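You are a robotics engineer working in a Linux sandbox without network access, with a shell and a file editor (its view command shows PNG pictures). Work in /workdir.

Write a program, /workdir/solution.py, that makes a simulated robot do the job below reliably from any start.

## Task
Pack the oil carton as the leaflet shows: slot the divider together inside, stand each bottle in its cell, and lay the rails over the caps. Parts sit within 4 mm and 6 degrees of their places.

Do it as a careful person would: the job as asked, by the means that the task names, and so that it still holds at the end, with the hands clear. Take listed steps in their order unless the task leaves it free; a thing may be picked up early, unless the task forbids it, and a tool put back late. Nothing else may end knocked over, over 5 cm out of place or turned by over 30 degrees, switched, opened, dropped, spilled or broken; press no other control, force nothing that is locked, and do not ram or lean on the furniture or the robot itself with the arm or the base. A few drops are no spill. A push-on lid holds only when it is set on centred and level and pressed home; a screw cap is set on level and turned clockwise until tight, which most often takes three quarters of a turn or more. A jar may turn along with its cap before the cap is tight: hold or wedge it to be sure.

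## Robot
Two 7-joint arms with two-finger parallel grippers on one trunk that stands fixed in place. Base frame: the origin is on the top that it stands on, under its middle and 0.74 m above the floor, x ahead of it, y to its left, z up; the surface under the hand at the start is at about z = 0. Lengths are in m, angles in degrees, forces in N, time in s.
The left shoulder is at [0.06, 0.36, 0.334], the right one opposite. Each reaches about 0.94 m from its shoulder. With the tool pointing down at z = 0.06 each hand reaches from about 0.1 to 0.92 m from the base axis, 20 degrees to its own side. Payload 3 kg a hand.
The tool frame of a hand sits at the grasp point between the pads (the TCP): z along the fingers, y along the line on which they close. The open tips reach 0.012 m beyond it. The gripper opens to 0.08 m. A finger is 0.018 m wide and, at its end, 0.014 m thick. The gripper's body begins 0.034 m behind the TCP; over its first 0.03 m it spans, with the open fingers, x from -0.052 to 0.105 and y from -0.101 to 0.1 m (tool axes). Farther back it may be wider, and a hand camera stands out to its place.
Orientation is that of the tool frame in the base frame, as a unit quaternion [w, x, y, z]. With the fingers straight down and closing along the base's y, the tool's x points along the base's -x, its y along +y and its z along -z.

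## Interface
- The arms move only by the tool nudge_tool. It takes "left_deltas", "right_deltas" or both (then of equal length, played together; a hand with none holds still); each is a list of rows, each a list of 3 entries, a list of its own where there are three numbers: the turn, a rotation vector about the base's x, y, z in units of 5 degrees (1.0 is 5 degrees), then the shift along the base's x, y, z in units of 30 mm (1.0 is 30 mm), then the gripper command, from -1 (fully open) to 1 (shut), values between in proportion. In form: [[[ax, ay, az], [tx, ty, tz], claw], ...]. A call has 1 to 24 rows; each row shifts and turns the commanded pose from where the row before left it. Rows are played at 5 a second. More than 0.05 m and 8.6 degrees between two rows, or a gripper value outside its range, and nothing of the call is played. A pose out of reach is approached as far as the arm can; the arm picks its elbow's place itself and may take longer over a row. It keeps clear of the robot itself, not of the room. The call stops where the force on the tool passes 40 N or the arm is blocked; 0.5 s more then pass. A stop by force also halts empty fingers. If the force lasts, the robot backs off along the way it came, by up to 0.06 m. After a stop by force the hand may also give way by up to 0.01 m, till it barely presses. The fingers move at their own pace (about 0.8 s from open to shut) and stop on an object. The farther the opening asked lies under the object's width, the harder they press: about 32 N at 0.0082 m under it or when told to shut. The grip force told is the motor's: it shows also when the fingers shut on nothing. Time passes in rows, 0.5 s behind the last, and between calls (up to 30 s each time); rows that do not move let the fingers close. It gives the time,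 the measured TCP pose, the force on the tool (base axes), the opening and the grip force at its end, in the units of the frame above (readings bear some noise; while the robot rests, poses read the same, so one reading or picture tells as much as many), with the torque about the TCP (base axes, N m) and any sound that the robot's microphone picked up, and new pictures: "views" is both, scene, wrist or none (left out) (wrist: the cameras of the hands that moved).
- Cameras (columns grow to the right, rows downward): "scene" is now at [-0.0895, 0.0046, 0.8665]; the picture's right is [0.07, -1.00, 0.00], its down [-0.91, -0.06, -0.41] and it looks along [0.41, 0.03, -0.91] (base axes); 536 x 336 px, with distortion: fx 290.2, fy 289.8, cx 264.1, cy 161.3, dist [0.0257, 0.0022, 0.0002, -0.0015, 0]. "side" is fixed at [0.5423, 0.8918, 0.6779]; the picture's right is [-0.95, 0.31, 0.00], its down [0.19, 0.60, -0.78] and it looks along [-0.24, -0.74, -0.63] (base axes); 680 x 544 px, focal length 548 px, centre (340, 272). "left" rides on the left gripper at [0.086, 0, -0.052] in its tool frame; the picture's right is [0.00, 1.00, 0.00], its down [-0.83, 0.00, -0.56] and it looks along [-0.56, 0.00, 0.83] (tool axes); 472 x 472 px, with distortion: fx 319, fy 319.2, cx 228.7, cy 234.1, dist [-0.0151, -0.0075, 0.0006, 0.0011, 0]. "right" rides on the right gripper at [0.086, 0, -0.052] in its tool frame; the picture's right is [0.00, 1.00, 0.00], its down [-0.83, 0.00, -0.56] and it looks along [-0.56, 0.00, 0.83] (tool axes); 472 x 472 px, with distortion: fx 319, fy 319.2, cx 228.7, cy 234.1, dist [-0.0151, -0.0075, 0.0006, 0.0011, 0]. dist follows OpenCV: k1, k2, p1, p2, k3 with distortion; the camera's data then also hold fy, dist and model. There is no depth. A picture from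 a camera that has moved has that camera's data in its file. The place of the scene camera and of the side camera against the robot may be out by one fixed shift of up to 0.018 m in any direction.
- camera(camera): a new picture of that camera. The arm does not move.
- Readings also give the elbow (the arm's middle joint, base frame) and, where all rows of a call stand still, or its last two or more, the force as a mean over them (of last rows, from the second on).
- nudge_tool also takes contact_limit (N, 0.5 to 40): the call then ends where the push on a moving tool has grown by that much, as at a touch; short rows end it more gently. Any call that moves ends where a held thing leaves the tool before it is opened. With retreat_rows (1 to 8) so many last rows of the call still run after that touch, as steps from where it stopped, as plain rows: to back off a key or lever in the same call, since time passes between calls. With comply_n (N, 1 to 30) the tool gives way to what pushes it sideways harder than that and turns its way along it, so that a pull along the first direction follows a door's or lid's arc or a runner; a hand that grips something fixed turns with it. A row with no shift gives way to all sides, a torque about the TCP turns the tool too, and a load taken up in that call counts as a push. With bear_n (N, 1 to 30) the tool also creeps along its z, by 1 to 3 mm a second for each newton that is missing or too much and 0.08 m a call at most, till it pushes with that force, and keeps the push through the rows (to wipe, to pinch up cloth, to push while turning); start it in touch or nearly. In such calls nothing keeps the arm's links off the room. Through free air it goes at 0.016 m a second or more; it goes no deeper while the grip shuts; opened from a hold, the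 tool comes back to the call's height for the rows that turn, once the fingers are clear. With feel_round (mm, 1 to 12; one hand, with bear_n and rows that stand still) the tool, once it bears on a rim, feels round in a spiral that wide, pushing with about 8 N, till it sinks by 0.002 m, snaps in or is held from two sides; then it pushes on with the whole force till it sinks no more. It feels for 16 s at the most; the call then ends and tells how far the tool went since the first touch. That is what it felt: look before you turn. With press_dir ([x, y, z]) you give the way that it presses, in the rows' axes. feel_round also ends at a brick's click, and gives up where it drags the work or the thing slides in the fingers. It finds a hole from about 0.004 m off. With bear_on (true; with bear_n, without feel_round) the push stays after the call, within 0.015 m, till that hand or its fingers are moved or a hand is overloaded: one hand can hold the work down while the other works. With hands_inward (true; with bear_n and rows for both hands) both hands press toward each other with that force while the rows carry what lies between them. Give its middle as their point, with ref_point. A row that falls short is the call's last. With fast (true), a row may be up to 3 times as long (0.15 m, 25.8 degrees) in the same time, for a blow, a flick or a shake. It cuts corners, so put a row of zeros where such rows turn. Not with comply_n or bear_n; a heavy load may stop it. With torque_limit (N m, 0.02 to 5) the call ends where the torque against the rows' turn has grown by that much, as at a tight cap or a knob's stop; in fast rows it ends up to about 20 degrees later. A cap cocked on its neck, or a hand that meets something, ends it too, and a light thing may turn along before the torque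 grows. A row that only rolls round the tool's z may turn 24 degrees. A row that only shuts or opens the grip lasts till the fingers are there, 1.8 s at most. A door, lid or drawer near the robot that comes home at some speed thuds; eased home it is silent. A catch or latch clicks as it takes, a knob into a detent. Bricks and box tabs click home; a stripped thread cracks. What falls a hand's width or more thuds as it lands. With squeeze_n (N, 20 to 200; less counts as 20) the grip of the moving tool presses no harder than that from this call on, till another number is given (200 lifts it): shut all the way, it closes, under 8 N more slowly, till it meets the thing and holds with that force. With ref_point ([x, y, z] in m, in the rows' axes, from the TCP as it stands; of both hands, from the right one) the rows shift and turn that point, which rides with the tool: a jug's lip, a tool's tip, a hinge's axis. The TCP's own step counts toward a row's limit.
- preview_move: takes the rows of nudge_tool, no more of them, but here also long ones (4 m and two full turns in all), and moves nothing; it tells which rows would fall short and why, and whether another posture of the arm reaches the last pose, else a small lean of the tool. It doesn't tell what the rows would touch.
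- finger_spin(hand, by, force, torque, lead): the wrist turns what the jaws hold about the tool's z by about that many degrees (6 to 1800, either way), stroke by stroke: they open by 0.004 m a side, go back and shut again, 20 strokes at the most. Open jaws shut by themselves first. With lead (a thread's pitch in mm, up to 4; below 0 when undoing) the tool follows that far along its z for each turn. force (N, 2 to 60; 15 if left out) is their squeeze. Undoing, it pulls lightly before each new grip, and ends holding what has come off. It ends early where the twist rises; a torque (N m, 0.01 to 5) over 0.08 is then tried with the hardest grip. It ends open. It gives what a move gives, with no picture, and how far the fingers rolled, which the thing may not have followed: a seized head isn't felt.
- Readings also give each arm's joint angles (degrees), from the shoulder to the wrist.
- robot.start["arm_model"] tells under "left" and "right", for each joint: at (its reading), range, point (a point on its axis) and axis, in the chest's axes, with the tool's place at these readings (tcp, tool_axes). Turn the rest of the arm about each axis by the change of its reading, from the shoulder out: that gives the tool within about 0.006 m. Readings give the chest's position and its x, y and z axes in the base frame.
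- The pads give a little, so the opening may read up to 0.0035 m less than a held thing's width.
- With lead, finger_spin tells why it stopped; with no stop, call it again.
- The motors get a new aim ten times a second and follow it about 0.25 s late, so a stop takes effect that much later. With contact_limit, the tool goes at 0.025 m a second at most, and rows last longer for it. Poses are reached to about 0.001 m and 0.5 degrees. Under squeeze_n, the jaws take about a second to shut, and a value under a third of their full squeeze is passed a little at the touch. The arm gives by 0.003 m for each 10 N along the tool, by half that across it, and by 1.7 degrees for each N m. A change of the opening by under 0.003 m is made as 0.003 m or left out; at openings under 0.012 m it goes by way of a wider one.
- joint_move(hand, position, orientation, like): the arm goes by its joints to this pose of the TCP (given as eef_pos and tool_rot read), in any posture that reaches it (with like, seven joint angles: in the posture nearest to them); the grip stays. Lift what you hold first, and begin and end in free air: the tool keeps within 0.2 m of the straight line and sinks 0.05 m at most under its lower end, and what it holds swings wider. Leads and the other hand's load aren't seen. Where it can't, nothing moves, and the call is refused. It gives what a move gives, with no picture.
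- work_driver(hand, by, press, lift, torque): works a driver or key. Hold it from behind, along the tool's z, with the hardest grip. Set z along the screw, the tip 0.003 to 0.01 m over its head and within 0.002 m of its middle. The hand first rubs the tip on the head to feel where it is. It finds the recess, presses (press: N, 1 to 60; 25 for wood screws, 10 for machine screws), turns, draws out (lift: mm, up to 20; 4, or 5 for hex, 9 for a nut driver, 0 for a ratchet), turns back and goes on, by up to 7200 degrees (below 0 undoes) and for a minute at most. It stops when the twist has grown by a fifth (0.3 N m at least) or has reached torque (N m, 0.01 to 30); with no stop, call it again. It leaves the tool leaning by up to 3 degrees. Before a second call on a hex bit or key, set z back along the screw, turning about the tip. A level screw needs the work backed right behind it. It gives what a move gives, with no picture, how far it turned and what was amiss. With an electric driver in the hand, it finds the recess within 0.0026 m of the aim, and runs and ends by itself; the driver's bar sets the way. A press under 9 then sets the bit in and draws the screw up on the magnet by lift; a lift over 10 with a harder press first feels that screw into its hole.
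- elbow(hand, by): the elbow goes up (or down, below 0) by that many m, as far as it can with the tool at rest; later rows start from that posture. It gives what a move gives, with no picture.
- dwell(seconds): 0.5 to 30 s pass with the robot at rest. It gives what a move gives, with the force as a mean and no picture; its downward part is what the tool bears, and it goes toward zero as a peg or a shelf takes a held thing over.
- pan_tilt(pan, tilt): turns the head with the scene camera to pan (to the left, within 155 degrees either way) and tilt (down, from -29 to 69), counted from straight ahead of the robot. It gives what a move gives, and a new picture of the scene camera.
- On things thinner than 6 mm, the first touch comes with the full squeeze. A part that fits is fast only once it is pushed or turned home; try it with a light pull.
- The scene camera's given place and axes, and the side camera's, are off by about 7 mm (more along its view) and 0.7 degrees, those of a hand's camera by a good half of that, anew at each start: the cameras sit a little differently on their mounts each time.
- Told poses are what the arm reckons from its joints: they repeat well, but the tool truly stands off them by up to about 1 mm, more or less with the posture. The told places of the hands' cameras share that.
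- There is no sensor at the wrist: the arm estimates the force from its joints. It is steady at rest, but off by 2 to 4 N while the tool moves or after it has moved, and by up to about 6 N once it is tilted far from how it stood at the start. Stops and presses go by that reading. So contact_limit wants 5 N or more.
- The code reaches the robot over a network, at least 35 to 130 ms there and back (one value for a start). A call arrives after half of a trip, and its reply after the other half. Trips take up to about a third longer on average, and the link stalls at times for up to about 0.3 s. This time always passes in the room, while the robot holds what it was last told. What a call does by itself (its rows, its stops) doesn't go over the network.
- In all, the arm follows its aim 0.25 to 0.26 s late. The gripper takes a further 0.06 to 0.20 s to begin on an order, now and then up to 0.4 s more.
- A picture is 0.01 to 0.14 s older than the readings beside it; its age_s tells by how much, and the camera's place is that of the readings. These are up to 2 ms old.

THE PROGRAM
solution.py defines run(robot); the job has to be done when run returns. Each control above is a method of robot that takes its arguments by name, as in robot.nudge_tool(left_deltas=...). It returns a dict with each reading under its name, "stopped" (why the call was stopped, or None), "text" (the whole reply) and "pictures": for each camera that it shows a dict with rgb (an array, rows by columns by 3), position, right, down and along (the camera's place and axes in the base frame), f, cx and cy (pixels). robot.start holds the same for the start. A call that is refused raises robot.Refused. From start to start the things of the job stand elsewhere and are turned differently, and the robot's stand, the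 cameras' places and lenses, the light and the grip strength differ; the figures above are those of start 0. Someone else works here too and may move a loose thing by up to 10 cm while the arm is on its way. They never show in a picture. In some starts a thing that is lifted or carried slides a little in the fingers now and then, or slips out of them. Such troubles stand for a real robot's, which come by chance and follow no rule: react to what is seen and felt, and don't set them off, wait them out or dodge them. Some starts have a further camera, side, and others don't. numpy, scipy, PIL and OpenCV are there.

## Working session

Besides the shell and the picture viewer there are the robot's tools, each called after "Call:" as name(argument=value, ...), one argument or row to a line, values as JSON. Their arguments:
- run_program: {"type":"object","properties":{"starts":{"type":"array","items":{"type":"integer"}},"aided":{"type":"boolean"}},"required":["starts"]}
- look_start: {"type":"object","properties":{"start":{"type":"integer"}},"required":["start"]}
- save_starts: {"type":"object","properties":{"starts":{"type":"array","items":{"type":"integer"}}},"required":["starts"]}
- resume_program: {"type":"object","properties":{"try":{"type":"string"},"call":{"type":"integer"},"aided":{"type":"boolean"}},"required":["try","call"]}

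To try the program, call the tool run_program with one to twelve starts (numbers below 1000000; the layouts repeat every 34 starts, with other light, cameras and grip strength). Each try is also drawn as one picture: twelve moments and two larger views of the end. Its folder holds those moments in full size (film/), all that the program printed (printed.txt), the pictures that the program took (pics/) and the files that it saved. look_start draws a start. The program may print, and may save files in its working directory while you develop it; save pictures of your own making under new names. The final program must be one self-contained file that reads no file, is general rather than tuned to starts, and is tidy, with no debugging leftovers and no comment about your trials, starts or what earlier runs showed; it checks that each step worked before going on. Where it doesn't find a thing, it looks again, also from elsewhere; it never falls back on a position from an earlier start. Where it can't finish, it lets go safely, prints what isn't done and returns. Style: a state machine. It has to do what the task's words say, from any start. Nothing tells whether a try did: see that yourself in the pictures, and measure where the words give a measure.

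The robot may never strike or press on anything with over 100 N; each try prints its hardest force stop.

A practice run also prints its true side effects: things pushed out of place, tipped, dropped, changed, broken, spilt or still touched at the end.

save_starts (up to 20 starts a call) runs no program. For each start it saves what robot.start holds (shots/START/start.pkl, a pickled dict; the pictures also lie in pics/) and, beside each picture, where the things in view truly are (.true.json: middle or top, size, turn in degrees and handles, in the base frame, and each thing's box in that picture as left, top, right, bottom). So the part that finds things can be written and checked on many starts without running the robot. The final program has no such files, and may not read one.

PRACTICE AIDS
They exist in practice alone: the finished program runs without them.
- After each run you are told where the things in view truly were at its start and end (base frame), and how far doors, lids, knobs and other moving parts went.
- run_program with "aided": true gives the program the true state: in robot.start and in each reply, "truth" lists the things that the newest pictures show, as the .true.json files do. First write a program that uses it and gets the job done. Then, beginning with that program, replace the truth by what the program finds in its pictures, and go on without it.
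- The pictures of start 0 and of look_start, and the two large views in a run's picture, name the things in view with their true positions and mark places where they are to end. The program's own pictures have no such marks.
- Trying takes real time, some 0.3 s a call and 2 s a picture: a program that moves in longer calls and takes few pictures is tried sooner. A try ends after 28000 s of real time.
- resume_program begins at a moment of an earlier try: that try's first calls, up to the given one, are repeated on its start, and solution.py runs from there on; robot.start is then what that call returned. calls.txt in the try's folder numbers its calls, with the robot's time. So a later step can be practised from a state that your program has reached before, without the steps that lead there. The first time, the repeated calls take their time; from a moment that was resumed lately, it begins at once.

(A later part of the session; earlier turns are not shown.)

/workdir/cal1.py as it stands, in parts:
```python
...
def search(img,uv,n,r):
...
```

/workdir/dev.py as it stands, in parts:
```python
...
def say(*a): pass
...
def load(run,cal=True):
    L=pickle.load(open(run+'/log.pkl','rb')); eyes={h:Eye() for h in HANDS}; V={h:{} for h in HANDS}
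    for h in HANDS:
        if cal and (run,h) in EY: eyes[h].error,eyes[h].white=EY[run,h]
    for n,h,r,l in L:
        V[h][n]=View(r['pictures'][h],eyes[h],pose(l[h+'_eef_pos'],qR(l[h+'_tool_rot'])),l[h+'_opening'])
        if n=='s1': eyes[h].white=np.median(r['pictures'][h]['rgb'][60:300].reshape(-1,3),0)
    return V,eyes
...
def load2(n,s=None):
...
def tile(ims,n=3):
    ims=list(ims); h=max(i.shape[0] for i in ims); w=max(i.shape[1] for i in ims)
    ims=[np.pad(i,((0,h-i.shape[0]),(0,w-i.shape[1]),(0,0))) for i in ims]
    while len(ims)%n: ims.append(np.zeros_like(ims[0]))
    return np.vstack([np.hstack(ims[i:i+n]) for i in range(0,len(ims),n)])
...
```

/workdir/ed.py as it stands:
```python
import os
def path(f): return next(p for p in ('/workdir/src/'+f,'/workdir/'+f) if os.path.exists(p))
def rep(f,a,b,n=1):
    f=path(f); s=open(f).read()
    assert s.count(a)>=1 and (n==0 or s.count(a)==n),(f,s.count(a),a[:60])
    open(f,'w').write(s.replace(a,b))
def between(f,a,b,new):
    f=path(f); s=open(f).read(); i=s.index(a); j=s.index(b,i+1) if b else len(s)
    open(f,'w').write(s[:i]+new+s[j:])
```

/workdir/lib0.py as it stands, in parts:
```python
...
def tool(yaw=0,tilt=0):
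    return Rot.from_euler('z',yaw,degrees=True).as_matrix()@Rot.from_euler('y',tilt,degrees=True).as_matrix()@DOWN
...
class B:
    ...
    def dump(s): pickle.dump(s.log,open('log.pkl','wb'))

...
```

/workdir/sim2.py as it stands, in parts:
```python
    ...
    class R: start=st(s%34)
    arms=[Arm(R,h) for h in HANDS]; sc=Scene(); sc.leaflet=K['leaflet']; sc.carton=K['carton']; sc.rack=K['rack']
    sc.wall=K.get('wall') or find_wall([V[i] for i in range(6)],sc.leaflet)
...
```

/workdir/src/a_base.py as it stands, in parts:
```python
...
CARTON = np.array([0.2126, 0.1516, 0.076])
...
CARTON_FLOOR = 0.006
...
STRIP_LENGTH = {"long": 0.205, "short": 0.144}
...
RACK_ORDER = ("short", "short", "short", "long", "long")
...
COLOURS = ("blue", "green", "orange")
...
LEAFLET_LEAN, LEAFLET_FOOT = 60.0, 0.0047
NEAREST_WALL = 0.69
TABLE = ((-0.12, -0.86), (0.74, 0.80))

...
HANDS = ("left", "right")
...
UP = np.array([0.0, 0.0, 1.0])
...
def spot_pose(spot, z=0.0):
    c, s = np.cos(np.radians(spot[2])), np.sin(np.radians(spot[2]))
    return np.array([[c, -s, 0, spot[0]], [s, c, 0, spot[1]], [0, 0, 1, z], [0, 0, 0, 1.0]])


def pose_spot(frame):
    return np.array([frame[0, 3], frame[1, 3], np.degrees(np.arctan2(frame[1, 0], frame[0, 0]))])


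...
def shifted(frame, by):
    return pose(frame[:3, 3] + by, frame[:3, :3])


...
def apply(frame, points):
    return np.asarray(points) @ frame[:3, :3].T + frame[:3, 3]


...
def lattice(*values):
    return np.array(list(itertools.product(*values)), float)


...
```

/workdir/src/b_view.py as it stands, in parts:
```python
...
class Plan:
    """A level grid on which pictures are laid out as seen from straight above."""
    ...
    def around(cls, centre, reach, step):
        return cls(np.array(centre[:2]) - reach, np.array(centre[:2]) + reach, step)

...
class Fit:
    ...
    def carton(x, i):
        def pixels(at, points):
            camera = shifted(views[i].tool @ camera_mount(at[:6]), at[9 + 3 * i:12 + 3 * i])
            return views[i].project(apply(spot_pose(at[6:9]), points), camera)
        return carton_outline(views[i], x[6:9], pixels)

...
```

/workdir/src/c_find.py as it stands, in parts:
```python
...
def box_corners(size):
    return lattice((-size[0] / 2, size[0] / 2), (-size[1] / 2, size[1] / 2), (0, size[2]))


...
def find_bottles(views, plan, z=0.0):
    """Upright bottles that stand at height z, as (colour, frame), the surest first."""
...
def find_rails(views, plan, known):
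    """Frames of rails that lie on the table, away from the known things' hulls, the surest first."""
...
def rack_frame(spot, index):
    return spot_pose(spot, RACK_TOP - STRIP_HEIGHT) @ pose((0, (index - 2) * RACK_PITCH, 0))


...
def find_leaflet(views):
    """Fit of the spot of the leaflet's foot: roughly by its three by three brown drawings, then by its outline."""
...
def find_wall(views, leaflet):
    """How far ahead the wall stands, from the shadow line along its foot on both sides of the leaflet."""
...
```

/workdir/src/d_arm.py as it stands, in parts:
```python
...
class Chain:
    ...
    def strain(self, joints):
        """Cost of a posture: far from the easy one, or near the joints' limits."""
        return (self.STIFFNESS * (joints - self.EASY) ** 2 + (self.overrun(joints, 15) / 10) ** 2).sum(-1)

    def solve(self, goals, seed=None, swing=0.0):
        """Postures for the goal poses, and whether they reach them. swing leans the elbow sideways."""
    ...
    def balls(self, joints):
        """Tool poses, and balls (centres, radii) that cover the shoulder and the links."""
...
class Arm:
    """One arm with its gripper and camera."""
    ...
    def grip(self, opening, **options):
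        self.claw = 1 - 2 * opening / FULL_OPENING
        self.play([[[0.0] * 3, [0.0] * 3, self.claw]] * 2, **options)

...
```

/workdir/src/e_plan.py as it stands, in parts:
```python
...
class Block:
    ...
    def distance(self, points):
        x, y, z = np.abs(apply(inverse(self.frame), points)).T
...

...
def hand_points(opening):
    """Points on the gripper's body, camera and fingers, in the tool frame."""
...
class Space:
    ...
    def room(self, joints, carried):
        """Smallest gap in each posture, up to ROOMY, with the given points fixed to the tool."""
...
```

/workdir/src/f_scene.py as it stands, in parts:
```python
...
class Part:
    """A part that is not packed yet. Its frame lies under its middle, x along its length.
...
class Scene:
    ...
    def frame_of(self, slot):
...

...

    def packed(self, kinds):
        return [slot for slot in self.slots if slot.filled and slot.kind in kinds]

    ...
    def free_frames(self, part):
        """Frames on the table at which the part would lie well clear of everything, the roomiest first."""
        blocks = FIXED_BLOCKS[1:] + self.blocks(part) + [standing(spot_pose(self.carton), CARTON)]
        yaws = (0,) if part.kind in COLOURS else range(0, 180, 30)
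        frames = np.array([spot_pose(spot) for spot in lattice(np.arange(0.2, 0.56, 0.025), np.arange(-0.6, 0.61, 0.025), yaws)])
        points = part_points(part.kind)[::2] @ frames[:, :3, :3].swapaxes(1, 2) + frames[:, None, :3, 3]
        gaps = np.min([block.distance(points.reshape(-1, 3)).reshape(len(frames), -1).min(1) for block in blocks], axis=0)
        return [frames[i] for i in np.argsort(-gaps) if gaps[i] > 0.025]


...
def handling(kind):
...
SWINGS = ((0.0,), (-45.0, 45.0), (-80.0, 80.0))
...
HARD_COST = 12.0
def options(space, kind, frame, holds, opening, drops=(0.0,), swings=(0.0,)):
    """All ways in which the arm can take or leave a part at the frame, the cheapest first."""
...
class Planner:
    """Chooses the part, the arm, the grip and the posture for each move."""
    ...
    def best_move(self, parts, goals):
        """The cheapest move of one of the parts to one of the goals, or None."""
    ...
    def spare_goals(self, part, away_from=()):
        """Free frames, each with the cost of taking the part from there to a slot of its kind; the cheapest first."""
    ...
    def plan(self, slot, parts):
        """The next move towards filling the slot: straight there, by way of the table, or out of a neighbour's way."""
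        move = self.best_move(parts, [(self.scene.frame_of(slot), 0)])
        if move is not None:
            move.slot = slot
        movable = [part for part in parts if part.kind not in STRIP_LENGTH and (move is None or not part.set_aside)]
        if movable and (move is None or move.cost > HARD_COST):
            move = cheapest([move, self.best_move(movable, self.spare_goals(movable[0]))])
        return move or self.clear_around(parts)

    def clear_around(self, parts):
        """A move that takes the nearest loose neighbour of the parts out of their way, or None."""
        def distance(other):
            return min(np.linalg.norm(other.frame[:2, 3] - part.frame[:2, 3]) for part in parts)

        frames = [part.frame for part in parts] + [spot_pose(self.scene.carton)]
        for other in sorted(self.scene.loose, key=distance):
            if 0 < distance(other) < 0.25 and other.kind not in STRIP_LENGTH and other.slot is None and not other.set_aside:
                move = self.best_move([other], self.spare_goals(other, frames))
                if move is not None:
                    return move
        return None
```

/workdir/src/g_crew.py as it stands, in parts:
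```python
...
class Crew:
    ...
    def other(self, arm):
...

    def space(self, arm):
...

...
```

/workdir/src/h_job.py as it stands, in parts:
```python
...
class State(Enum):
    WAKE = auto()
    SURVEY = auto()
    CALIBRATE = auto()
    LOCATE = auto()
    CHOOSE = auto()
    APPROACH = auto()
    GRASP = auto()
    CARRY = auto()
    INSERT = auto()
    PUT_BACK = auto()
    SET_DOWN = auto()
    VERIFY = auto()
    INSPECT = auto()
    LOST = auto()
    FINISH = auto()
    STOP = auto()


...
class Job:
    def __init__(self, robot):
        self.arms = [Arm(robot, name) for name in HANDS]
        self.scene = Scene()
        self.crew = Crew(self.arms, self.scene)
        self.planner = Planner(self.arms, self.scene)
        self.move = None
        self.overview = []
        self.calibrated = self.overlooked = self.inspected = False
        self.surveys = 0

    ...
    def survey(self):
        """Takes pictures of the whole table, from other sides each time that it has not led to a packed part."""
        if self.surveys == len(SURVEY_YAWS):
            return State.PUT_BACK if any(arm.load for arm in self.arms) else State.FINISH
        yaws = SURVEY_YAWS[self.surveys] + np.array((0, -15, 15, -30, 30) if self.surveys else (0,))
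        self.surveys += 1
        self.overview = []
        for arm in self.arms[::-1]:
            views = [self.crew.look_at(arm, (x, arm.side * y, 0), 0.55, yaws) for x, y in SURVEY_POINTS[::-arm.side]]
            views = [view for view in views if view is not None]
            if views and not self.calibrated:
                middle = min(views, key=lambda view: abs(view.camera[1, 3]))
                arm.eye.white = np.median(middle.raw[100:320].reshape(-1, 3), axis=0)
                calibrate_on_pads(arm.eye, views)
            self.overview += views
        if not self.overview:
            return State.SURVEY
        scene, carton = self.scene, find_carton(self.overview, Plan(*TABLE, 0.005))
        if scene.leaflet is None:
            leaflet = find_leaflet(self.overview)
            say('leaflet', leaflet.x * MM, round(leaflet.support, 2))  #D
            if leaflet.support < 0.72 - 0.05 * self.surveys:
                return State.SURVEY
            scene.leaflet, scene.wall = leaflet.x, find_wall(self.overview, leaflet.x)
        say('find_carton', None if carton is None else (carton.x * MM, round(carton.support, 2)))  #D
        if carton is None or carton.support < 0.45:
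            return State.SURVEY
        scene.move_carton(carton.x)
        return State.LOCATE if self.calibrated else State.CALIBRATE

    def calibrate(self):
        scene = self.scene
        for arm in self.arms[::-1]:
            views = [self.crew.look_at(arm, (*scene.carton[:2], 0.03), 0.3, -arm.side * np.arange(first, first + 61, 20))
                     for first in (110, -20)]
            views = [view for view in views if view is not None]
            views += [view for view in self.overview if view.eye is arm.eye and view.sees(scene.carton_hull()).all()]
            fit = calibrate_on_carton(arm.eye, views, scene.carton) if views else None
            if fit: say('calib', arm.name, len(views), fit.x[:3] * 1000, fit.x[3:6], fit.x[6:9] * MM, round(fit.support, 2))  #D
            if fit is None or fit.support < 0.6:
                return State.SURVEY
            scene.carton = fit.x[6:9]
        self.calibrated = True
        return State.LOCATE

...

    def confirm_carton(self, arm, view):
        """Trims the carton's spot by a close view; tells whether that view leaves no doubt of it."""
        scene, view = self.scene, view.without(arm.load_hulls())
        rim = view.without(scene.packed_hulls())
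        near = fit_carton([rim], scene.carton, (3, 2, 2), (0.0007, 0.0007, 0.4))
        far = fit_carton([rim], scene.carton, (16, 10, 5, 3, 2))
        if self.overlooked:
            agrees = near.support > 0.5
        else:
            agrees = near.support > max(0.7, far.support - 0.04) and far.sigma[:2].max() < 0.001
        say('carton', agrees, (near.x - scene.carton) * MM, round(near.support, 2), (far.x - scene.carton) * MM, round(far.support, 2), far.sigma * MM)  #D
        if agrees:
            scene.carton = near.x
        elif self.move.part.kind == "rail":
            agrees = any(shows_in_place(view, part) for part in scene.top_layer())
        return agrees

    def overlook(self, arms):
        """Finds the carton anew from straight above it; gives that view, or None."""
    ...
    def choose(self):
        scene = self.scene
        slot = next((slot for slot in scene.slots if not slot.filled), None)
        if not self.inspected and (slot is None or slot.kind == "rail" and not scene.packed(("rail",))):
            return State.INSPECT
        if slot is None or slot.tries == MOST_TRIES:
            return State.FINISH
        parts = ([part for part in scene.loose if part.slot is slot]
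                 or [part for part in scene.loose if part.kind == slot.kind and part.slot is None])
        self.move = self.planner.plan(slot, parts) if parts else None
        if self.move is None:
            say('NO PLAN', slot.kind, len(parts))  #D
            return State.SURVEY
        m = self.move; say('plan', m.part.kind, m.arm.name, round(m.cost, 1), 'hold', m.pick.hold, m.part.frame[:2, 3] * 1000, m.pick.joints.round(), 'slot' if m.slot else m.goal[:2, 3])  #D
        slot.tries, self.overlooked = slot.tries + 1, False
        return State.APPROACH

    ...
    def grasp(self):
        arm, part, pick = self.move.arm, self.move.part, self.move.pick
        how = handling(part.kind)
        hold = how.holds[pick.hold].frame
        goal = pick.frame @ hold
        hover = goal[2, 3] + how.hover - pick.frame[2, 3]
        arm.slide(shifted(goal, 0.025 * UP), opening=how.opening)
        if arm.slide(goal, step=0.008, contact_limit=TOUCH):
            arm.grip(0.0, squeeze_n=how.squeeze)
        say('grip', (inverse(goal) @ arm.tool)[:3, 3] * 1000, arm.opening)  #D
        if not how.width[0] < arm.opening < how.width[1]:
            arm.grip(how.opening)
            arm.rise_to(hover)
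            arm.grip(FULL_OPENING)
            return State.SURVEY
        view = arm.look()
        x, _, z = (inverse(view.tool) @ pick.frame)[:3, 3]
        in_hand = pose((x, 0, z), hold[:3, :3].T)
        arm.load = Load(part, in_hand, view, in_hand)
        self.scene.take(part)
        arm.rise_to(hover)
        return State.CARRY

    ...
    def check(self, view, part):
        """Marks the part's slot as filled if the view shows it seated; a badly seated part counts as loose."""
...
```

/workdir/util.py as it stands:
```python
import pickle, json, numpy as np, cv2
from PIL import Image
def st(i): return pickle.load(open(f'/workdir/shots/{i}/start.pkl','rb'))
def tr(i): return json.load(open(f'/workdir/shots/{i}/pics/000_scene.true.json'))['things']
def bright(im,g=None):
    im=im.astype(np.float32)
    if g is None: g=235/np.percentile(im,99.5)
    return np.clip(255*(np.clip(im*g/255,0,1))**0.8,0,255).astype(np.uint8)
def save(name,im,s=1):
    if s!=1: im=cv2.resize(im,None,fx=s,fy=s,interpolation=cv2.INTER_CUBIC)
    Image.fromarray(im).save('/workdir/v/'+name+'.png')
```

```bash
cd /workdir && cat > p.py <<'EOF'
from ed import *
rep('h_job.py','''    CHOOSE = auto()
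''','''    SEARCH = auto()
    CHOOSE = auto()
''')
rep('h_job.py','self.calibrated = self.overlooked = self.inspected = False','self.calibrated = self.overlooked = self.inspected = self.searched = False')
rep('h_job.py','''        self.surveys += 1
        self.overview = []
''','''        self.surveys += 1
        self.overview, self.searched = [], False
''')
rep('h_job.py','''    def confirm_carton(self, arm, view):''','''    def search(self):
        """Looks into the carton for a part that is missing from the table."""
        scene, slot = self.scene, self.scene.next_slot()
        view = self.overlook(self.arms)
        if view is None:
            return State.SURVEY
        self.searched = True
        if slot.kind not in COLOURS:
            self.check(view, Part(slot.kind, scene.frame_of(slot), slot=slot))
            return State.CHOOSE
        for colour, frame in find_bottles([view], Plan.around(scene.carton, 0.13, 0.002), CARTON_FLOOR):
            cell = scene.cell_at(frame)
            say('search', colour, None if cell is None else (cell.kind, cell.filled))  #D
            if colour != slot.kind or cell is None or cell.filled:
                continue
            if cell.kind == colour:
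                self.check(view, Part(colour, scene.frame_of(cell), slot=cell))
            else:
                scene.loose.append(Part(colour, frame, slot=slot))
        return State.CHOOSE

    def confirm_carton(self, arm, view):''')
rep('h_job.py','''        scene = self.scene
        slot = next((slot for slot in scene.slots if not slot.filled), None)
''','''        scene, slot = self.scene, self.scene.next_slot()
''')
rep('h_job.py','''        parts = ([part for part in scene.loose if part.slot is slot]
''','''        if scene.misses(slot.kind) and not self.searched:
            return State.SEARCH
        parts = ([part for part in scene.loose if part.slot is slot]
''')
rep('h_job.py','''            arm.grip(0.0, squeeze_n=how.squeeze)
''','''            arm.grip(0.0, squeeze_n=how.squeeze)
        else:
            arm.barred.append(pick.joints)
''')
rep('f_scene.py','''    def packed(self, kinds):''','''    def cell_at(self, frame):
        """The bottle's slot in which the frame lies, or None."""
        return next((slot for slot in self.slots if slot.kind in COLOURS
                     and np.linalg.norm((self.frame_of(slot) - frame)[:2, 3]) < 0.012), None)

    def next_slot(self):
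        return next((slot for slot in self.slots if not slot.filled), None)

    def misses(self, kind):
        """Tells whether fewer parts of the kind are known than their empty slots need."""
        return sum(part.kind == kind for part in self.loose) < sum(slot.kind == kind and not slot.filled for slot in self.slots)

    def packed(self, kinds):''')
rep('f_scene.py','''        frames = np.array([spot_pose(spot) for spot in lattice(np.arange(0.2, 0.56, 0.025), np.arange(-0.6, 0.61, 0.025), yaws)])
''','''        leftmost = max([NARROWEST_TABLE - 0.1, self.carton[1], self.rack[1]] + [other.frame[1, 3] for other in self.loose])
        frames = np.array([spot_pose(spot) for spot in lattice(np.arange(0.2, 0.56, 0.025), np.arange(-0.6, leftmost, 0.025), yaws)])
''')
rep('a_base.py','''NEAREST_WALL = 0.69
''','''NEAREST_WALL, NARROWEST_TABLE = 0.69, 0.44
''')
rep('sim2.py',"sc.leaflet=K['leaflet'];","sc.leaflet=K['leaflet'] if len(K['leaflet'])==3 else find_leaflet([V[i] for i in range(6)]).x;")
EOF
python p.py && export OMP_NUM_THREADS=1 && (python sim2.py 13 all 125 130 127 123 124 126 > /tmp/a.txt 2>&1 & python sim2.py 13 all 128 129 131 132 133 134 > /tmp/b.txt 2>&1; wait; cat /tmp/a.txt /tmp/b.txt); grep -h LOST runs/0*/out.txt | grep -v -e '--' ; grep -l LOST runs/0*/out.txt
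```

```text
125 27s lL3 lL2 sL2 sL2 sL2 bL3 bL3 bR3 bL4 gR2 gR3 gR9 gR17>(0.42 -0.30) gR3 oR2 oR2 oL3 oR10>(0.38 -0.25) oR3 rL4(10, 15) rR7(20, 15) rL8(28, 15)
130 37s lL4 lL3 sL3 sL3 sL2 bR3 bL6 bR3 bR5 gR2 gL3 gR9 oR8>(0.42 -0.37) oR11>(0.45 -0.50) NONE:green[array([ 0.19, -0.27])] oR3 oR2 oR2 oR4 rL4(10, 15) rR8(0, 15) rR11(28, 15)
127 18s lR4 lR4 sR3 sR3 sR3 bR3 bR4 bR4 bR13>(0.42 -0.47) bR4 gL2 gL2 gL3 gR5 oR2 oL3 oL2 oR4 rR4(10, 15) rL6(10, 15) rL6(10, 15)
123 18s lL3 lL3 sL2 sL2 sL2 bL3 bR3 bL5 bR14>(0.42 -0.47) bR4 gR2 gR2 gL3 gL3 oR2 oR2 oR2 oL5 rL5(10, 15) rL5(10, 15) rL7(10, 15)
124 14s lL5 lL5 sL2 sL4 sL3 bR3 bR3 bL4 bL4 gR2 gR2 gL2 gL3 oR2 oR2 oR5 oL6 rL5(10, 15) rR7(20, 15) rL11(20, 35)
126 15s lR5 lR7 sR3 sR4 sR2 bR3 bR3 bR3 bL4 gR2 gR2 gL2 gL4 oR2 oR2 oR6 oR12 rL4(10, 15) rL5(10, 15) rL4(10, 15)
128 25s lL5 lL4 sL3 sL5 sL4 bR3 bR3 bL4 bR6 gR2 gR2 gL2 gL3 oR2 oL3 oL3 oR11>(0.35 -0.20) oR3 rL4(10, 15) rR5(10, 15) rL7(20, 15)
129 25s lL5 lL5 sR5 sR6 sL8 bL3 bL3 bR5 bL11 gL3 gR3 gR3 gR12 oR2 oR2 oR5 oR14>(0.38 -0.17) oR7 rL6(20, 15) rL7(20, 15) rL13(-12, 15)
131 32s lL7 lL8 sR7 sR7 sL7 bL3 bR4 bR4 bL10 gL2 gR3 gL4 gR14 oR3 oR2 oR3 oR12>(0.47 -0.32) oR5 rL7(28, 15) rL9(20, 35) rL10(0, 55)>(0.47 -0.20) rR5(10, 15)
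132 34s lL4 lL3 sL3 sL3 sL2 bR3 bL5 bR6 bR7 gR2 gR4 gL4 gR10 oR3 oR6 oR12>(0.38 -0.47) oR2 oR13>(0.38 -0.47) oR2 rL4(10, 15) rR6(10, 15) rR19(20, 35)>(0.42 0.20) rL5(10, 15)
133 20s lL7 lL8 sR3 sR3 sR3 bR3 bR3 bR3 bR4 gR3 gL4 gL10 gR13>(0.40 -0.22) gR2 oR2 oR2 oR2 oL3 rR4(10, 15) rL6(20, 15) rL7(20, 15)
134 17s lL5 lL3 sL3 sL2 sL2 bR3 bR5 bL8 bR13 gR2 gR2 gR2 gL3 oR3 oR2 oR3 oL3 rL5(10, 15) rL7(28, 15) rR9(28, 15)
#359 v92 LOST green [373.9 125.8 168.1] 0.0
#242 v68 LOST green [320.8   5.9 205.1] 0.0
#442 v124 LOST rail [ 164.7 -155.8  162.5] 0.0113
#271 v75 LOST green [329.6 -51.7 167.2] 0.0
#432 v119 LOST orange [ 424.3 -224.9  173.4] 0.0
#143 v42 LOST blue [431.9  87.3 166.7] 0.0
#266 v74 LOST green [164.4 -90.9 166.5] 0.0
#183 v52 LOST blue [422.5  54.9 205.9] 0.0
#210 v63 LOST blue [442.5  48.6 172.9] 0.0
#376 v99 LOST orange [ 110.  -198.2  167.4] 0.0
#423 v115 LOST orange [303.2 145.5 180.2] 0.0
#148 v42 LOST blue [409.5  46.6 166.9] 0.0
#235 v65 LOST green [ 417.3 -346.9  185. ] 0.0
runs/012_start113/out.txt
runs/012_start115/out.txt
runs/012_start117/out.txt
runs/012_start118/out.txt
runs/013_start123/out.txt
runs/013_start125/out.txt
runs/013_start128/out.txt
runs/013_start131/out.txt
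runs/013_start132/out.txt
```

```bash
cd /workdir && cat > t12.py <<'EOF'
from dev import *
run,s=13,130
V,D=load2(run,s); K=D['keep']['scene'][0]
class R: start=st(s%34)
arms=[Arm(R,h) for h in HANDS]; sc=Scene(); sc.leaflet=find_leaflet([V[i] for i in range(6)]).x; sc.carton=K['carton']; sc.rack=K['rack']; sc.wall=K['wall']
sc.loose=[Part(k,f) for k,f in K['loose'] if k not in STRIP_LENGTH]
print(sc.carton,sc.rack,[(p.kind,p.frame[:2,3]) for p in sc.loose])
g=[p for p in sc.loose if p.kind=='green' and abs(p.frame[0,3]-0.19)<0.02][0]
sc.loose=[p for p in sc.loose if p.kind in('orange','rail') or p is g]
for sl in sc.slots[:12]: sl.filled=True
pl=Planner(arms,sc); how=handling('green')
for a in arms:
    for sw in SWINGS:
        o=options(pl.space(a,g),'green',g.frame,[h.frame for h in how.holds],how.opening,swings=sw)
        print(a.name,sw,len(o),[(round(x.cost,1),x.hold,round(pose_spot(x.frame)[2])) for x in o[:8]])
        o=options(pl.space(a,g),'green',sc.frame_of(sc.slots[12]),[h.frame for h in how.holds],how.release,how.drops,swings=sw)
        print('  place',sorted({x.hold for x in o}))
G=pl.spare_goals(g); print([(f[:2,3],round(c,1)) for f,c in G])
EOF
OMP_NUM_THREADS=1 python t12.py; python ev.py 13 130; python - <<'EOF'
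from util import *
from PIL import Image
import numpy as np
im=np.array(Image.open('/workdir/shots/28/pics/000_scene.png').convert('RGB'))
import cv2
save('a',cv2.resize(bright(im),None,fx=2,fy=2))
EOF
```

```text
[ 0.31 -0.18 87.92] [ 0.29  0.05 -0.  ] [('blue', array([ 0.4 , -0.36])), ('green', array([ 0.39, -0.45])), ('orange', array([ 0.54, -0.59])), ('green', array([ 0.43, -0.02])), ('orange', array([ 0.16, -0.49])), ('blue', array([ 0.32, -0.36])), ('orange', array([ 0.57, -0.42])), ('blue', array([ 0.43, -0.25])), ('green', array([ 0.19, -0.27])), ('green', array([ 0.22, -0.35])), ('orange', array([ 0.23, -0.47])), ('blue', array([ 0.44, -0.17])), ('rail', array([0.19, 0.31])), ('rail', array([ 0.3 , -0.62])), ('rail', array([0.4 , 0.21])), ('rail', array([ 0.31, -0.58])), ('rail', array([0.21, 0.35]))]
left (0.0,) 0 []
  place [0, 1, 2, 3, 4, 5, 6, 7]
left (-45.0, 45.0) 0 []
  place [0, 1, 2, 3, 4, 5, 6, 7, 8]
left (-80.0, 80.0) 0 []
  place [0, 1, 2, 3, 4, 5, 6, 7]
right (0.0,) 0 []
  place [0, 1, 2, 3, 4, 5, 7]
right (-45.0, 45.0) 0 []
  place [0, 1, 2, 3, 4, 5, 7]
right (-80.0, 80.0) 0 []
  place [0, 1, 2, 3, 4, 5, 7]
[(array([ 0.42, -0.02]), np.float64(2.6)), (array([0.55, 0.33]), np.float64(2.6)), (array([0.45, 0.1 ]), np.float64(2.6)), (array([ 0.45, -0.15]), np.float64(2.7)), (array([0.42, 0.33]), np.float64(2.8)), (array([ 0.4 , -0.37]), np.float64(3.0)), (array([ 0.45, -0.5 ]), np.float64(3.2))]
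130 v10:survey:bbbbgggglloooorrrrrsss v77:stop(green touch) v77:SURVEY v85:stop(green touch) v85:SURVEY v92:sight:green[0.37, 1.61, 0.05] v92:SURVEY v100:stop(green touch) v100:SURVEY v108:stop(green touch) v108:SURVEY v116:stop(green touch) v116:SURVEY v124:stop(green touch) v124:SURVEY v131:sight:green[0.19, -0.1, 0.11] v131:SURVEY v139:stop(green touch) v139:SURVEY
```

View /workdir/v/a.png

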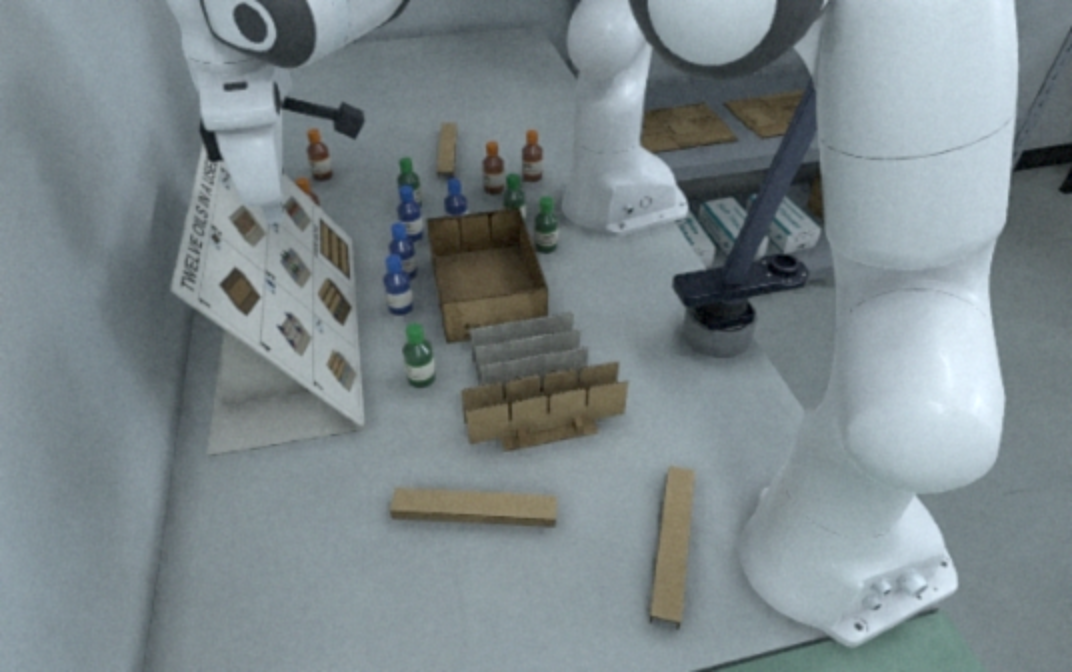

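```bash
cd /workdir && cat >> t12.py <<'EOF'
def why(a,sp,tool,pts,seed=None,sw=0):
    q,ok=a.chain.solve(tool[None],seed,sw)
    if not ok[0]: return None,'unreach'
    t,cen,rad=a.chain.balls(q); P=np.vstack([apply(t[0],pts),cen[0,5:]]); S_=np.r_[np.zeros(len(pts)),rad[5:]]
    d=[((b.distance(P)-S_).min(),'blk%s'%b.frame[:3,3],(b.distance(P)-S_).argmin()-len(pts)) for b in sp.blocks]
    d+=[((np.linalg.norm(P-c,axis=1)-S_-r).min(),'other%d'%k,(np.linalg.norm(P-c,axis=1)-S_).argmin()-len(pts)) for k,(c,r) in enumerate(zip(*sp.other))]
    d.append((sp.room(q,pts)[0]+1e-6,'own',0))
    return q,min(d)
for a in arms:
    sp=pl.space(a,g); R_=[]
    for hi,h in enumerate(how.holds):
        for yaw in how.turns:
            f=g.frame@spot_pose((0,0,yaw)); q,lo=why(a,sp,f@h.frame,hand_points(how.opening))
            if q is None: continue
            q2,up=why(a,sp,shifted(f,0.118*UP)@h.frame,hand_points(0.08),q)
            if q2 is None: continue
            R_.append((min(lo[0],up[0]),hi,yaw,lo,up))
    for r in sorted(R_,key=lambda r:-r[0])[:8]: print(a.name,'%.1f'%(r[0]*1000),r[1],r[2],'%.1f'%(r[3][0]*1000),r[3][1:],'%.1f'%(r[4][0]*1000),r[4][1:])
EOF
OMP_NUM_THREADS=1 python t12.py | tail -16
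```

```text
left -8.5 8 165 -8.5 ('blk[ 0.3  -0.28  0.04]', np.int64(-46)) -1.7 ('other1', np.int64(-64))
left -9.0 8 255 -9.0 ('blk[ 0.24 -0.18  0.04]', np.int64(-42)) -2.8 ('other1', np.int64(-76))
left -9.8 8 180 -9.8 ('blk[ 0.26 -0.25  0.05]', np.int64(-58)) 0.4 ('other1', np.int64(-65))
left -9.9 8 240 -9.9 ('blk[ 0.26 -0.2   0.04]', np.int64(-50)) -0.7 ('other1', np.int64(-77))
left -10.4 8 270 6.5 ('blk[ 0.24 -0.18  0.04]', np.int64(-17)) -10.4 ('other1', np.int64(-117))
left -11.2 8 195 -11.2 ('blk[ 0.26 -0.25  0.05]', np.int64(-57)) 3.7 ('other1', np.int64(-65))
left -12.3 8 225 -12.3 ('blk[ 0.26 -0.2   0.04]', np.int64(-48)) 2.1 ('other1', np.int64(-77))
left -12.7 7 225 -10.3 ('blk[ 0.26 -0.2   0.05]', np.int64(-51)) -12.7 ('other1', np.int64(-74))
right -5.3 6 75 -5.3 ('blk[ 0.26 -0.25  0.05]', np.int64(-189)) 30.0 ('own', 0)
right -5.6 5 60 -5.6 ('blk[ 0.26 -0.25  0.05]', np.int64(-189)) 30.0 ('own', 0)
right -6.2 5 75 -6.2 ('blk[ 0.26 -0.25  0.05]', np.int64(-189)) 30.0 ('own', 0)
right -6.7 5 45 -6.7 ('blk[ 0.26 -0.2   0.05]', np.int64(-71)) 30.0 ('own', 0)
right -7.9 6 90 -7.9 ('blk[ 0.26 -0.2   0.05]', np.int64(-142)) 30.0 ('own', 0)
right -8.7 6 60 -8.7 ('blk[ 0.24 -0.18  0.04]', np.int64(-77)) 30.0 ('own', 0)
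right -10.2 6 345 -10.2 ('blk[ 0.26 -0.25  0.04]', np.int64(-65)) 30.0 ('own', 0)
right -10.7 5 30 -10.7 ('blk[ 0.26 -0.25  0.05]', np.int64(-77)) 30.0 ('own', 0)
```

```bash
cd /workdir && cat > p.py <<'EOF'
from ed import *
rep('f_scene.py','''        """The next move towards filling the slot: straight there, by way of the table, or out of a neighbour's way."""
''','''        """The next move towards filling the slot: straight there, by way of the table, or out of a neighbour's way."""
        for part in self.scene.loose if slot.kind in COLOURS else ():
            if self.gets_hemmed_in(part):
                move = self.best_move([part], self.spare_goals(part)) or self.clear_around([part])
                if move is not None:
                    return move
''')
rep('f_scene.py','''    def clear_around(self, parts):''','''    def gets_hemmed_in(self, part):
        """Tells whether the part stands so near the carton that it could hardly be taken once that is full."""
        full = copy.copy(self.scene)
        if part.slot is not None or part.set_aside or np.linalg.norm(part.frame[:2, 3] - full.carton[:2]) > 0.25:
            return False
        full.loose, full.slots = [], [replace(slot, filled=True) for slot in full.slots]
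        how, later = handling(part.kind), Planner(self.arms, full)
        holds = [hold.frame for hold in how.holds]
        picks = (pick for swings in SWINGS for arm in self.arms
                 for pick in options(later.space(arm), part.kind, part.frame, holds, how.opening, swings=swings))
        return not any(pick.cost < HARD_COST for pick in picks)

    def clear_around(self, parts):''')
EOF
python p.py; cat > sim3.py <<'EOF'
# offline planning on a layout: bottles/rails/carton/rack from the saved survey runs: python sim3.py [noise_seed] LAYOUT...
from dev import *
import time,os
H=[(t,a) for t in (10,0,20,28,34,-12) for a in (15,0,35,55,75,-20,-50,-75)]
def layout(L):
    c='/workdir/lay%d.pkl'%L
    if os.path.exists(c): return pickle.load(open(c,'rb'))
    for f in sorted(glob.glob('/workdir/runs/*/dev.pkl'),reverse=True):
        run,s=map(int,f.split('/')[-2].split('_start')[:2])
        if s%34==L:
            V,D=load2(run,s)
            if 'scene' not in D['keep']: continue
            K=dict(D['keep']['scene'][0]); vs=[V[i] for i in range(6)]
            K['leaflet']=find_leaflet(vs).x; K['wall']=find_wall(vs,K['leaflet'])
            K['loose']=[x for x in K['loose'] if x[0]!='rail']+[('rail',f) for f in find_rails(vs,Plan(*TABLE,0.003),[apply(spot_pose(K['carton']),box_corners(CARTON))])]
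            pickle.dump(K,open(c,'wb')); return K
def simulate(L,K):
    class R: start=st(L)
    arms=[Arm(R,h) for h in HANDS]; sc=Scene(); sc.leaflet=K['leaflet']; sc.carton=K['carton']; sc.rack=K['rack']; sc.wall=K['wall']
    sc.loose=[Part(k,f) for k,f in K['loose'] if k not in STRIP_LENGTH]+[Part(RACK_ORDER[i],rack_frame(sc.rack,i),i) for i in range(5)]
    pl=Planner(arms,sc); out=[]; t0=time.time()
    for a in arms: a.joints=a.parked
    for slot in sc.slots:
        while not slot.filled:
            parts=[p for p in sc.loose if p.kind==slot.kind]
            m=pl.plan(slot,parts) if parts else None
            if m is None: out.append('NONE:%s%s'%(slot.kind,[p.frame[:2,3] for p in parts])); slot.filled=True; break
            if m.cost>9 or not m.slot: out.append('%s%s%.0f%s%s'%(m.part.kind[0],m.arm.name[0].upper(),m.cost,H[m.pick.hold] if m.part.kind=='rail' else '','' if m.slot else '>(%.2f %.2f)'%(*m.goal[:2,3],)))
            m.arm.joints=m.pick.joints; o=arms[m.arm is arms[0]]; o.joints=o.parked
            if m.slot: slot.filled=True; sc.loose.remove(m.part)
            else: m.part.frame=m.goal; m.part.set_aside=True
    print(L,'%.0fs'%(time.time()-t0),' '.join(out),flush=True)
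if __name__=='__main__':
    for L in map(int,sys.argv[1:]):
        K=layout(L)
        if K is None: print(L,'no survey')
        else: simulate(L,K)
EOF
export OMP_NUM_THREADS=1; (python sim3.py 28 $(seq 0 15) > /tmp/a.txt 2>&1 & python sim3.py $(seq 16 27) $(seq 29 33) > /tmp/b.txt 2>&1; wait; cat /tmp/a.txt /tmp/b.txt)
```

```text
Still running in the background as job /tmp/bash_jobs.1000/d3910bcd60ad (pid 5585).
```

```bash
cat /tmp/a.txt /tmp/b.txt; ps aux | grep sim3 | head
```

```text
28 28s gR11>(0.42 -0.57) gR11 oR10 NONE:rail[array([0.19, 0.31])]
0 116s bR5>(0.55 -0.32) gR4>(0.42 -0.32) gR10>(0.55 -0.47) NONE:orange[array([ 0.08, -0.01])] rL11(28, 0)
1 38s oR9>(0.35 -0.17) oR13>(0.42 -0.30) rL16(34, 55)>(0.55 0.43)
2 no survey
3 45s gR11>(0.28 -0.10) oR10>(0.42 -0.47) oR10>(0.42 -0.47)
4 23s bR12>(0.42 -0.47) oR11
5 24s oR10 rL12(28, 55)>(0.55 0.38)
6 34s gR11>(0.40 -0.32) oR9 rL10(28, 15) rL11(0, 55)>(0.40 -0.27)
7 32s gR11>(0.42 -0.22) oR10
8 29s 
9 19s bR11 oR10 rL9(34, 15)
10 23s oR10 rR10(34, 15)
11 51s lL14 sL10 bL12 gL12>(0.38 0.18) gL11 gL16>(0.45 0.40) oL9 rR11(28, 0) rL10(28, 15) rL25(34, -50)
12 30s bL12 rL14(0, 75)>(0.40 -0.30)
13 38s bL13>(0.42 0.50) bL9 rL10(28, 15) rL11(0, 75)>(0.45 -0.17)
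14 34s bL12>(0.42 0.63) bL9 gR10 oR13>(0.42 -0.20) rL10(34, 15)
15 43s oL9>(0.40 -0.02) oR13>(0.32 -0.15) rL15(-12, 35)
16 24s bR14>(0.52 -0.35) rL9(28, 15)
17 26s oR8>(0.42 -0.20)
18 27s rR12(28, -50)>(0.42 -0.32)
19 22s oR11 oR10
20 34s bL10 gL10 oR14>(0.40 -0.32) rL9(10, 55)>(0.52 -0.20)
21 22s bR14>(0.42 -0.47)
22 16s rL11(20, 35)
23 28s gR9 gR19>(0.42 -0.30) oR10>(0.38 -0.25)
24 24s oR12 rR12(28, -50)>(0.40 -0.35)
25 22s bR13>(0.42 -0.47)
26 30s oR11>(0.35 -0.20)
27 29s bL11 gR12 oR14>(0.38 -0.17) rL13(-12, 15)
29 44s bL10 gR14 oR12>(0.50 -0.30) rL10(0, 55)>(0.35 -0.07)
30 42s gR10 oR12>(0.38 -0.47) oR13>(0.38 -0.47) rR19(0, 0)>(0.55 0.20)
31 27s gL10 gR13>(0.40 -0.22)
32 26s bR13
33 no survey
agent     5618  0.0  0.0   4320  2660 ?        S    18:34   0:00 grep sim3
```

```bash
cd /workdir && python - <<'EOF'
from dev import *
for L in (0,28):
    K=pickle.load(open('lay%d.pkl'%L,'rb')); print(K['carton'],K['rack'],K['leaflet'],K['wall'],[(k,pose_spot(f)) for k,f in K['loose'] if k not in STRIP_LENGTH])
print([(t['name'],t['centre'][:2]) for t in tr(0) if 'bottle' in t['name'] or 'oil' in t['name']])
ims=[cv2.resize(bright(np.array(Image.open(f).convert('RGB'))),None,fx=1,fy=1) for f in sorted(glob.glob('shots/0/pics/000_*.png')) if 'side' in f or 'scene' in f]
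save('a',tile(ims,2))
EOF
```

```text
[ 0.32  0.   95.89] [ 0.36  0.25 12.  ] [ 0.52  0.09 -3.28] 0.7520000000000001 [('blue', array([ 0.46, -0.02,  0.  ])), ('green', array([ 0.45, -0.12,  0.  ])), ('blue', array([0.16, 0.08, 0.  ])), ('orange', array([ 0.52, -0.2 ,  0.  ])), ('green', array([ 0.35, -0.2 ,  0.  ])), ('green', array([ 0.19, -0.06,  0.  ])), ('orange', array([ 0.37, -0.46,  0.  ])), ('blue', array([ 0.44, -0.22,  0.  ])), ('orange', array([ 0.33, -0.27,  0.  ])), ('green', array([ 0.17, -0.21,  0.  ])), ('blue', array([ 0.47, -0.4 ,  0.  ])), ('orange', array([ 0.08, -0.01,  0.  ])), ('rail', array([  0.34,   0.52, 128.54])), ('rail', array([0.38, 0.4 , 4.66])), ('rail', array([  0.26,  -0.35, 173.04]))]
[ 0.31 -0.18 87.92] [ 0.29  0.05 -0.  ] [ 0.51 -0.16 -1.65] 0.7540000000000001 [('blue', array([ 0.4 , -0.36,  0.  ])), ('green', array([ 0.39, -0.45,  0.  ])), ('orange', array([ 0.54, -0.59,  0.  ])), ('green', array([ 0.43, -0.02,  0.  ])), ('orange', array([ 0.16, -0.49,  0.  ])), ('blue', array([ 0.32, -0.36,  0.  ])), ('orange', array([ 0.57, -0.42,  0.  ])), ('blue', array([ 0.43, -0.25,  0.  ])), ('green', array([ 0.19, -0.27,  0.  ])), ('green', array([ 0.22, -0.35,  0.  ])), ('orange', array([ 0.23, -0.47,  0.  ])), ('blue', array([ 0.44, -0.17,  0.  ])), ('rail', array([ 0.19,  0.31, 62.42])), ('rail', array([ 0.3 , -0.62, 78.23])), ('rail', array([  0.4 ,   0.21, 162.38]))]
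[('oil carton', [0.316, 0.0]), ('blue oil bottle', [0.157, 0.08]), ('green oil bottle', [0.348, -0.199]), ('green oil bottle', [0.448, -0.122]), ('blue oil bottle', [0.471, -0.4]), ('orange oil bottle', [0.083, -0.012]), ('orange oil bottle', [0.372, -0.464]), ('orange oil bottle', [0.334, -0.271]), ('orange oil bottle', [0.522, -0.202]), ('blue oil bottle', [0.466, -0.02]), ('green oil bottle', [0.168, -0.215])]
```

View /workdir/v/a.png

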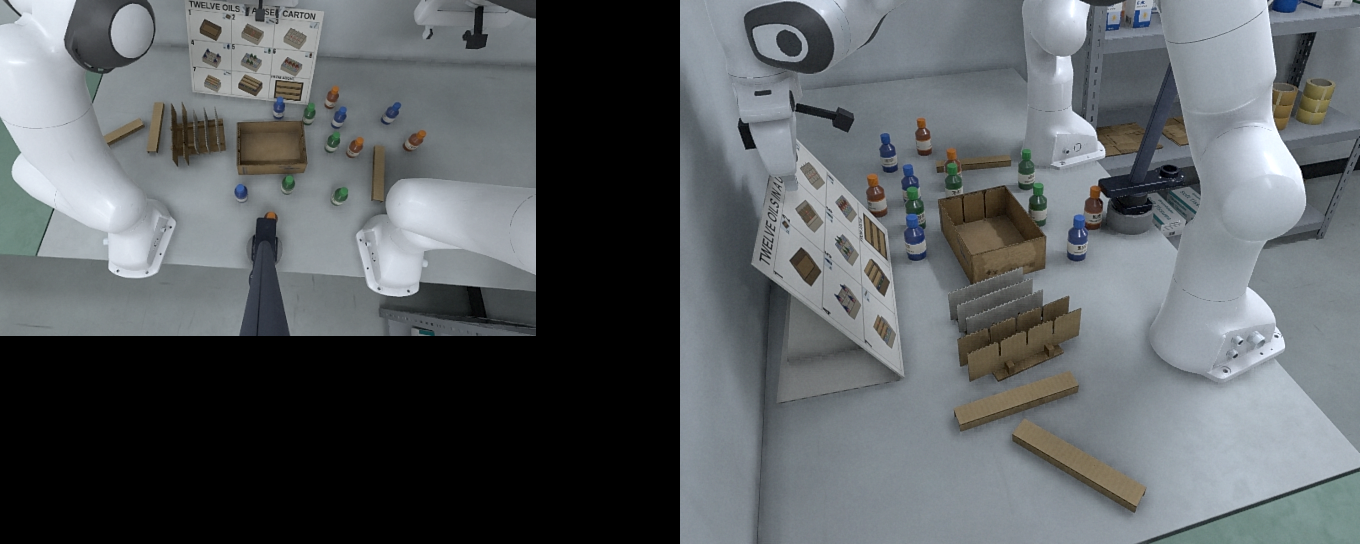

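```bash
cd /workdir && cat > why.py <<'EOF'
# why no pick: python why.py LAYOUT x y
from sim3 import *
def why(a,sp,tool,pts,seed=None,sw=0):
    q,ok=a.chain.solve(tool[None],seed,sw)
    if not ok[0]: return None,'unreach'
    t,cen,rad=a.chain.balls(q); P=np.vstack([apply(t[0],pts),cen[0,5:]]); S_=np.r_[np.zeros(len(pts)),rad[5:]]
    nm=lambda i: 'pt%s'%(pts[i]*1000).round() if i<len(pts) else 'ball%d'%(i-len(pts)+5)
    d=[((b.distance(P)-S_).min(),'blk%s'%b.frame[:3,3],nm((b.distance(P)-S_).argmin())) for b in sp.blocks]
    d+=[((np.linalg.norm(P-c,axis=1)-S_-r).min(),'other%d'%k,nm((np.linalg.norm(P-c,axis=1)-S_).argmin())) for k,(c,r) in enumerate(zip(*sp.other))]
    d.append((sp.room(q,pts)[0]+1e-6,'own',0))
    return q,min(d)
def explain(arms,sc,g,n=5):
  pl=Planner(arms,sc); how=handling(g.kind)
  for a in arms:
    sp=pl.space(a,g); R_=[]
    for sw in (0,-45,45,-80,80):
      for hi,h in enumerate(how.holds):
        for yaw in how.turns:
            f=g.frame@spot_pose((0,0,yaw)); q,lo=why(a,sp,f@h.frame,hand_points(how.opening),None,sw)
            if q is None: continue
            q2,up=why(a,sp,shifted(f,(how.hover-f[2,3])*UP)@h.frame,hand_points(0.08),q,sw)
            if q2 is None: continue
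            R_.append((min(lo[0],up[0]),H[hi] if g.kind=='rail' else hi,yaw,lo,up,sw,a.chain.strain(q)[0]))
    for r in sorted(R_,key=lambda r:-r[0])[:n]: print(a.name,'%.1f'%(r[0]*1000),r[1],r[2],'sw',r[5],'strain %.1f'%r[6],'| %.1f'%(r[3][0]*1000),*r[3][1:],'| %.1f'%(r[4][0]*1000),*r[4][1:])
if __name__=='__main__':
    L=int(sys.argv[1]); K=layout(L); xy=np.array(sys.argv[2:4],float)
    class R: start=st(L)
    arms=[Arm(R,h) for h in HANDS]; sc=Scene(); sc.leaflet=K['leaflet']; sc.carton=K['carton']; sc.rack=K['rack']; sc.wall=K['wall']
    g=min((Part(k,f) for k,f in K['loose']),key=lambda p:np.linalg.norm(p.frame[:2,3]-xy)); sc.loose=[g]
    for sl in sc.slots: sl.filled=True
    explain(arms,sc,g)
EOF
export OMP_NUM_THREADS=1; python why.py 0 0.08 0 > /tmp/a.txt & python why.py 28 0.19 0.31 > /tmp/b.txt; wait; cat /tmp/a.txt /tmp/b.txt
```

```text
left -0.2 6 0 sw -80 strain 1.9 | -0.2 blk[-0.02  0.    0.04] pt[10. 20. 10.] | 30.0 own 0
left -0.2 6 0 sw -45 strain 1.1 | -0.2 blk[-0.02  0.    0.04] pt[10. 20. 10.] | 30.0 own 0
left -0.2 6 0 sw 80 strain 1.4 | -0.2 blk[-0.02  0.    0.04] pt[10. 31. 10.] | 30.0 own 0
left -0.2 6 0 sw 0 strain 0.7 | -0.2 blk[-0.02  0.    0.04] pt[10. 20. 10.] | 30.0 own 0
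left -0.2 6 0 sw 45 strain 1.1 | -0.2 blk[-0.02  0.    0.04] pt[10. 31. 10.] | 30.0 own 0
right -0.2 6 0 sw -45 strain 1.1 | -0.2 blk[-0.02  0.    0.04] pt[10. 31. 10.] | 30.0 own 0
right -0.2 6 0 sw 0 strain 0.7 | -0.2 blk[-0.02  0.    0.04] pt[10. 31. 10.] | 30.0 own 0
right -1.0 6 345 sw -80 strain 6.5 | -1.0 blk[-0.02  0.    0.04] pt[ 10. -20.  10.] | 30.0 own 0
right -1.0 6 345 sw 80 strain 5.1 | -1.0 blk[-0.02  0.    0.04] pt[ 10. -20.  10.] | 30.0 own 0
right -1.0 6 345 sw -45 strain 1.4 | -1.0 blk[-0.02  0.    0.04] pt[ 10. -20.  10.] | 30.0 own 0
right -44.0 (28, 0) 0 sw 80 strain 1.8 | -39.9 other0 ball13 | -44.0 other0 ball13
right -44.8 (34, 35) 0 sw 80 strain 1.8 | -42.3 blk[0.02 0.36 0.05] pt[ 21. 100. -34.] | -44.8 other0 ball13
right -45.7 (28, 15) 0 sw 80 strain 1.7 | -41.3 other0 ball13 | -45.7 other0 ball13
right -45.8 (34, 55) 0 sw 80 strain 1.7 | -40.0 blk[0.02 0.36 0.05] pt[  0. 100. -34.] | -45.8 other0 ball13
right -46.0 (28, 35) 0 sw 80 strain 1.6 | -40.9 other0 ball13 | -46.0 other0 ball13
```

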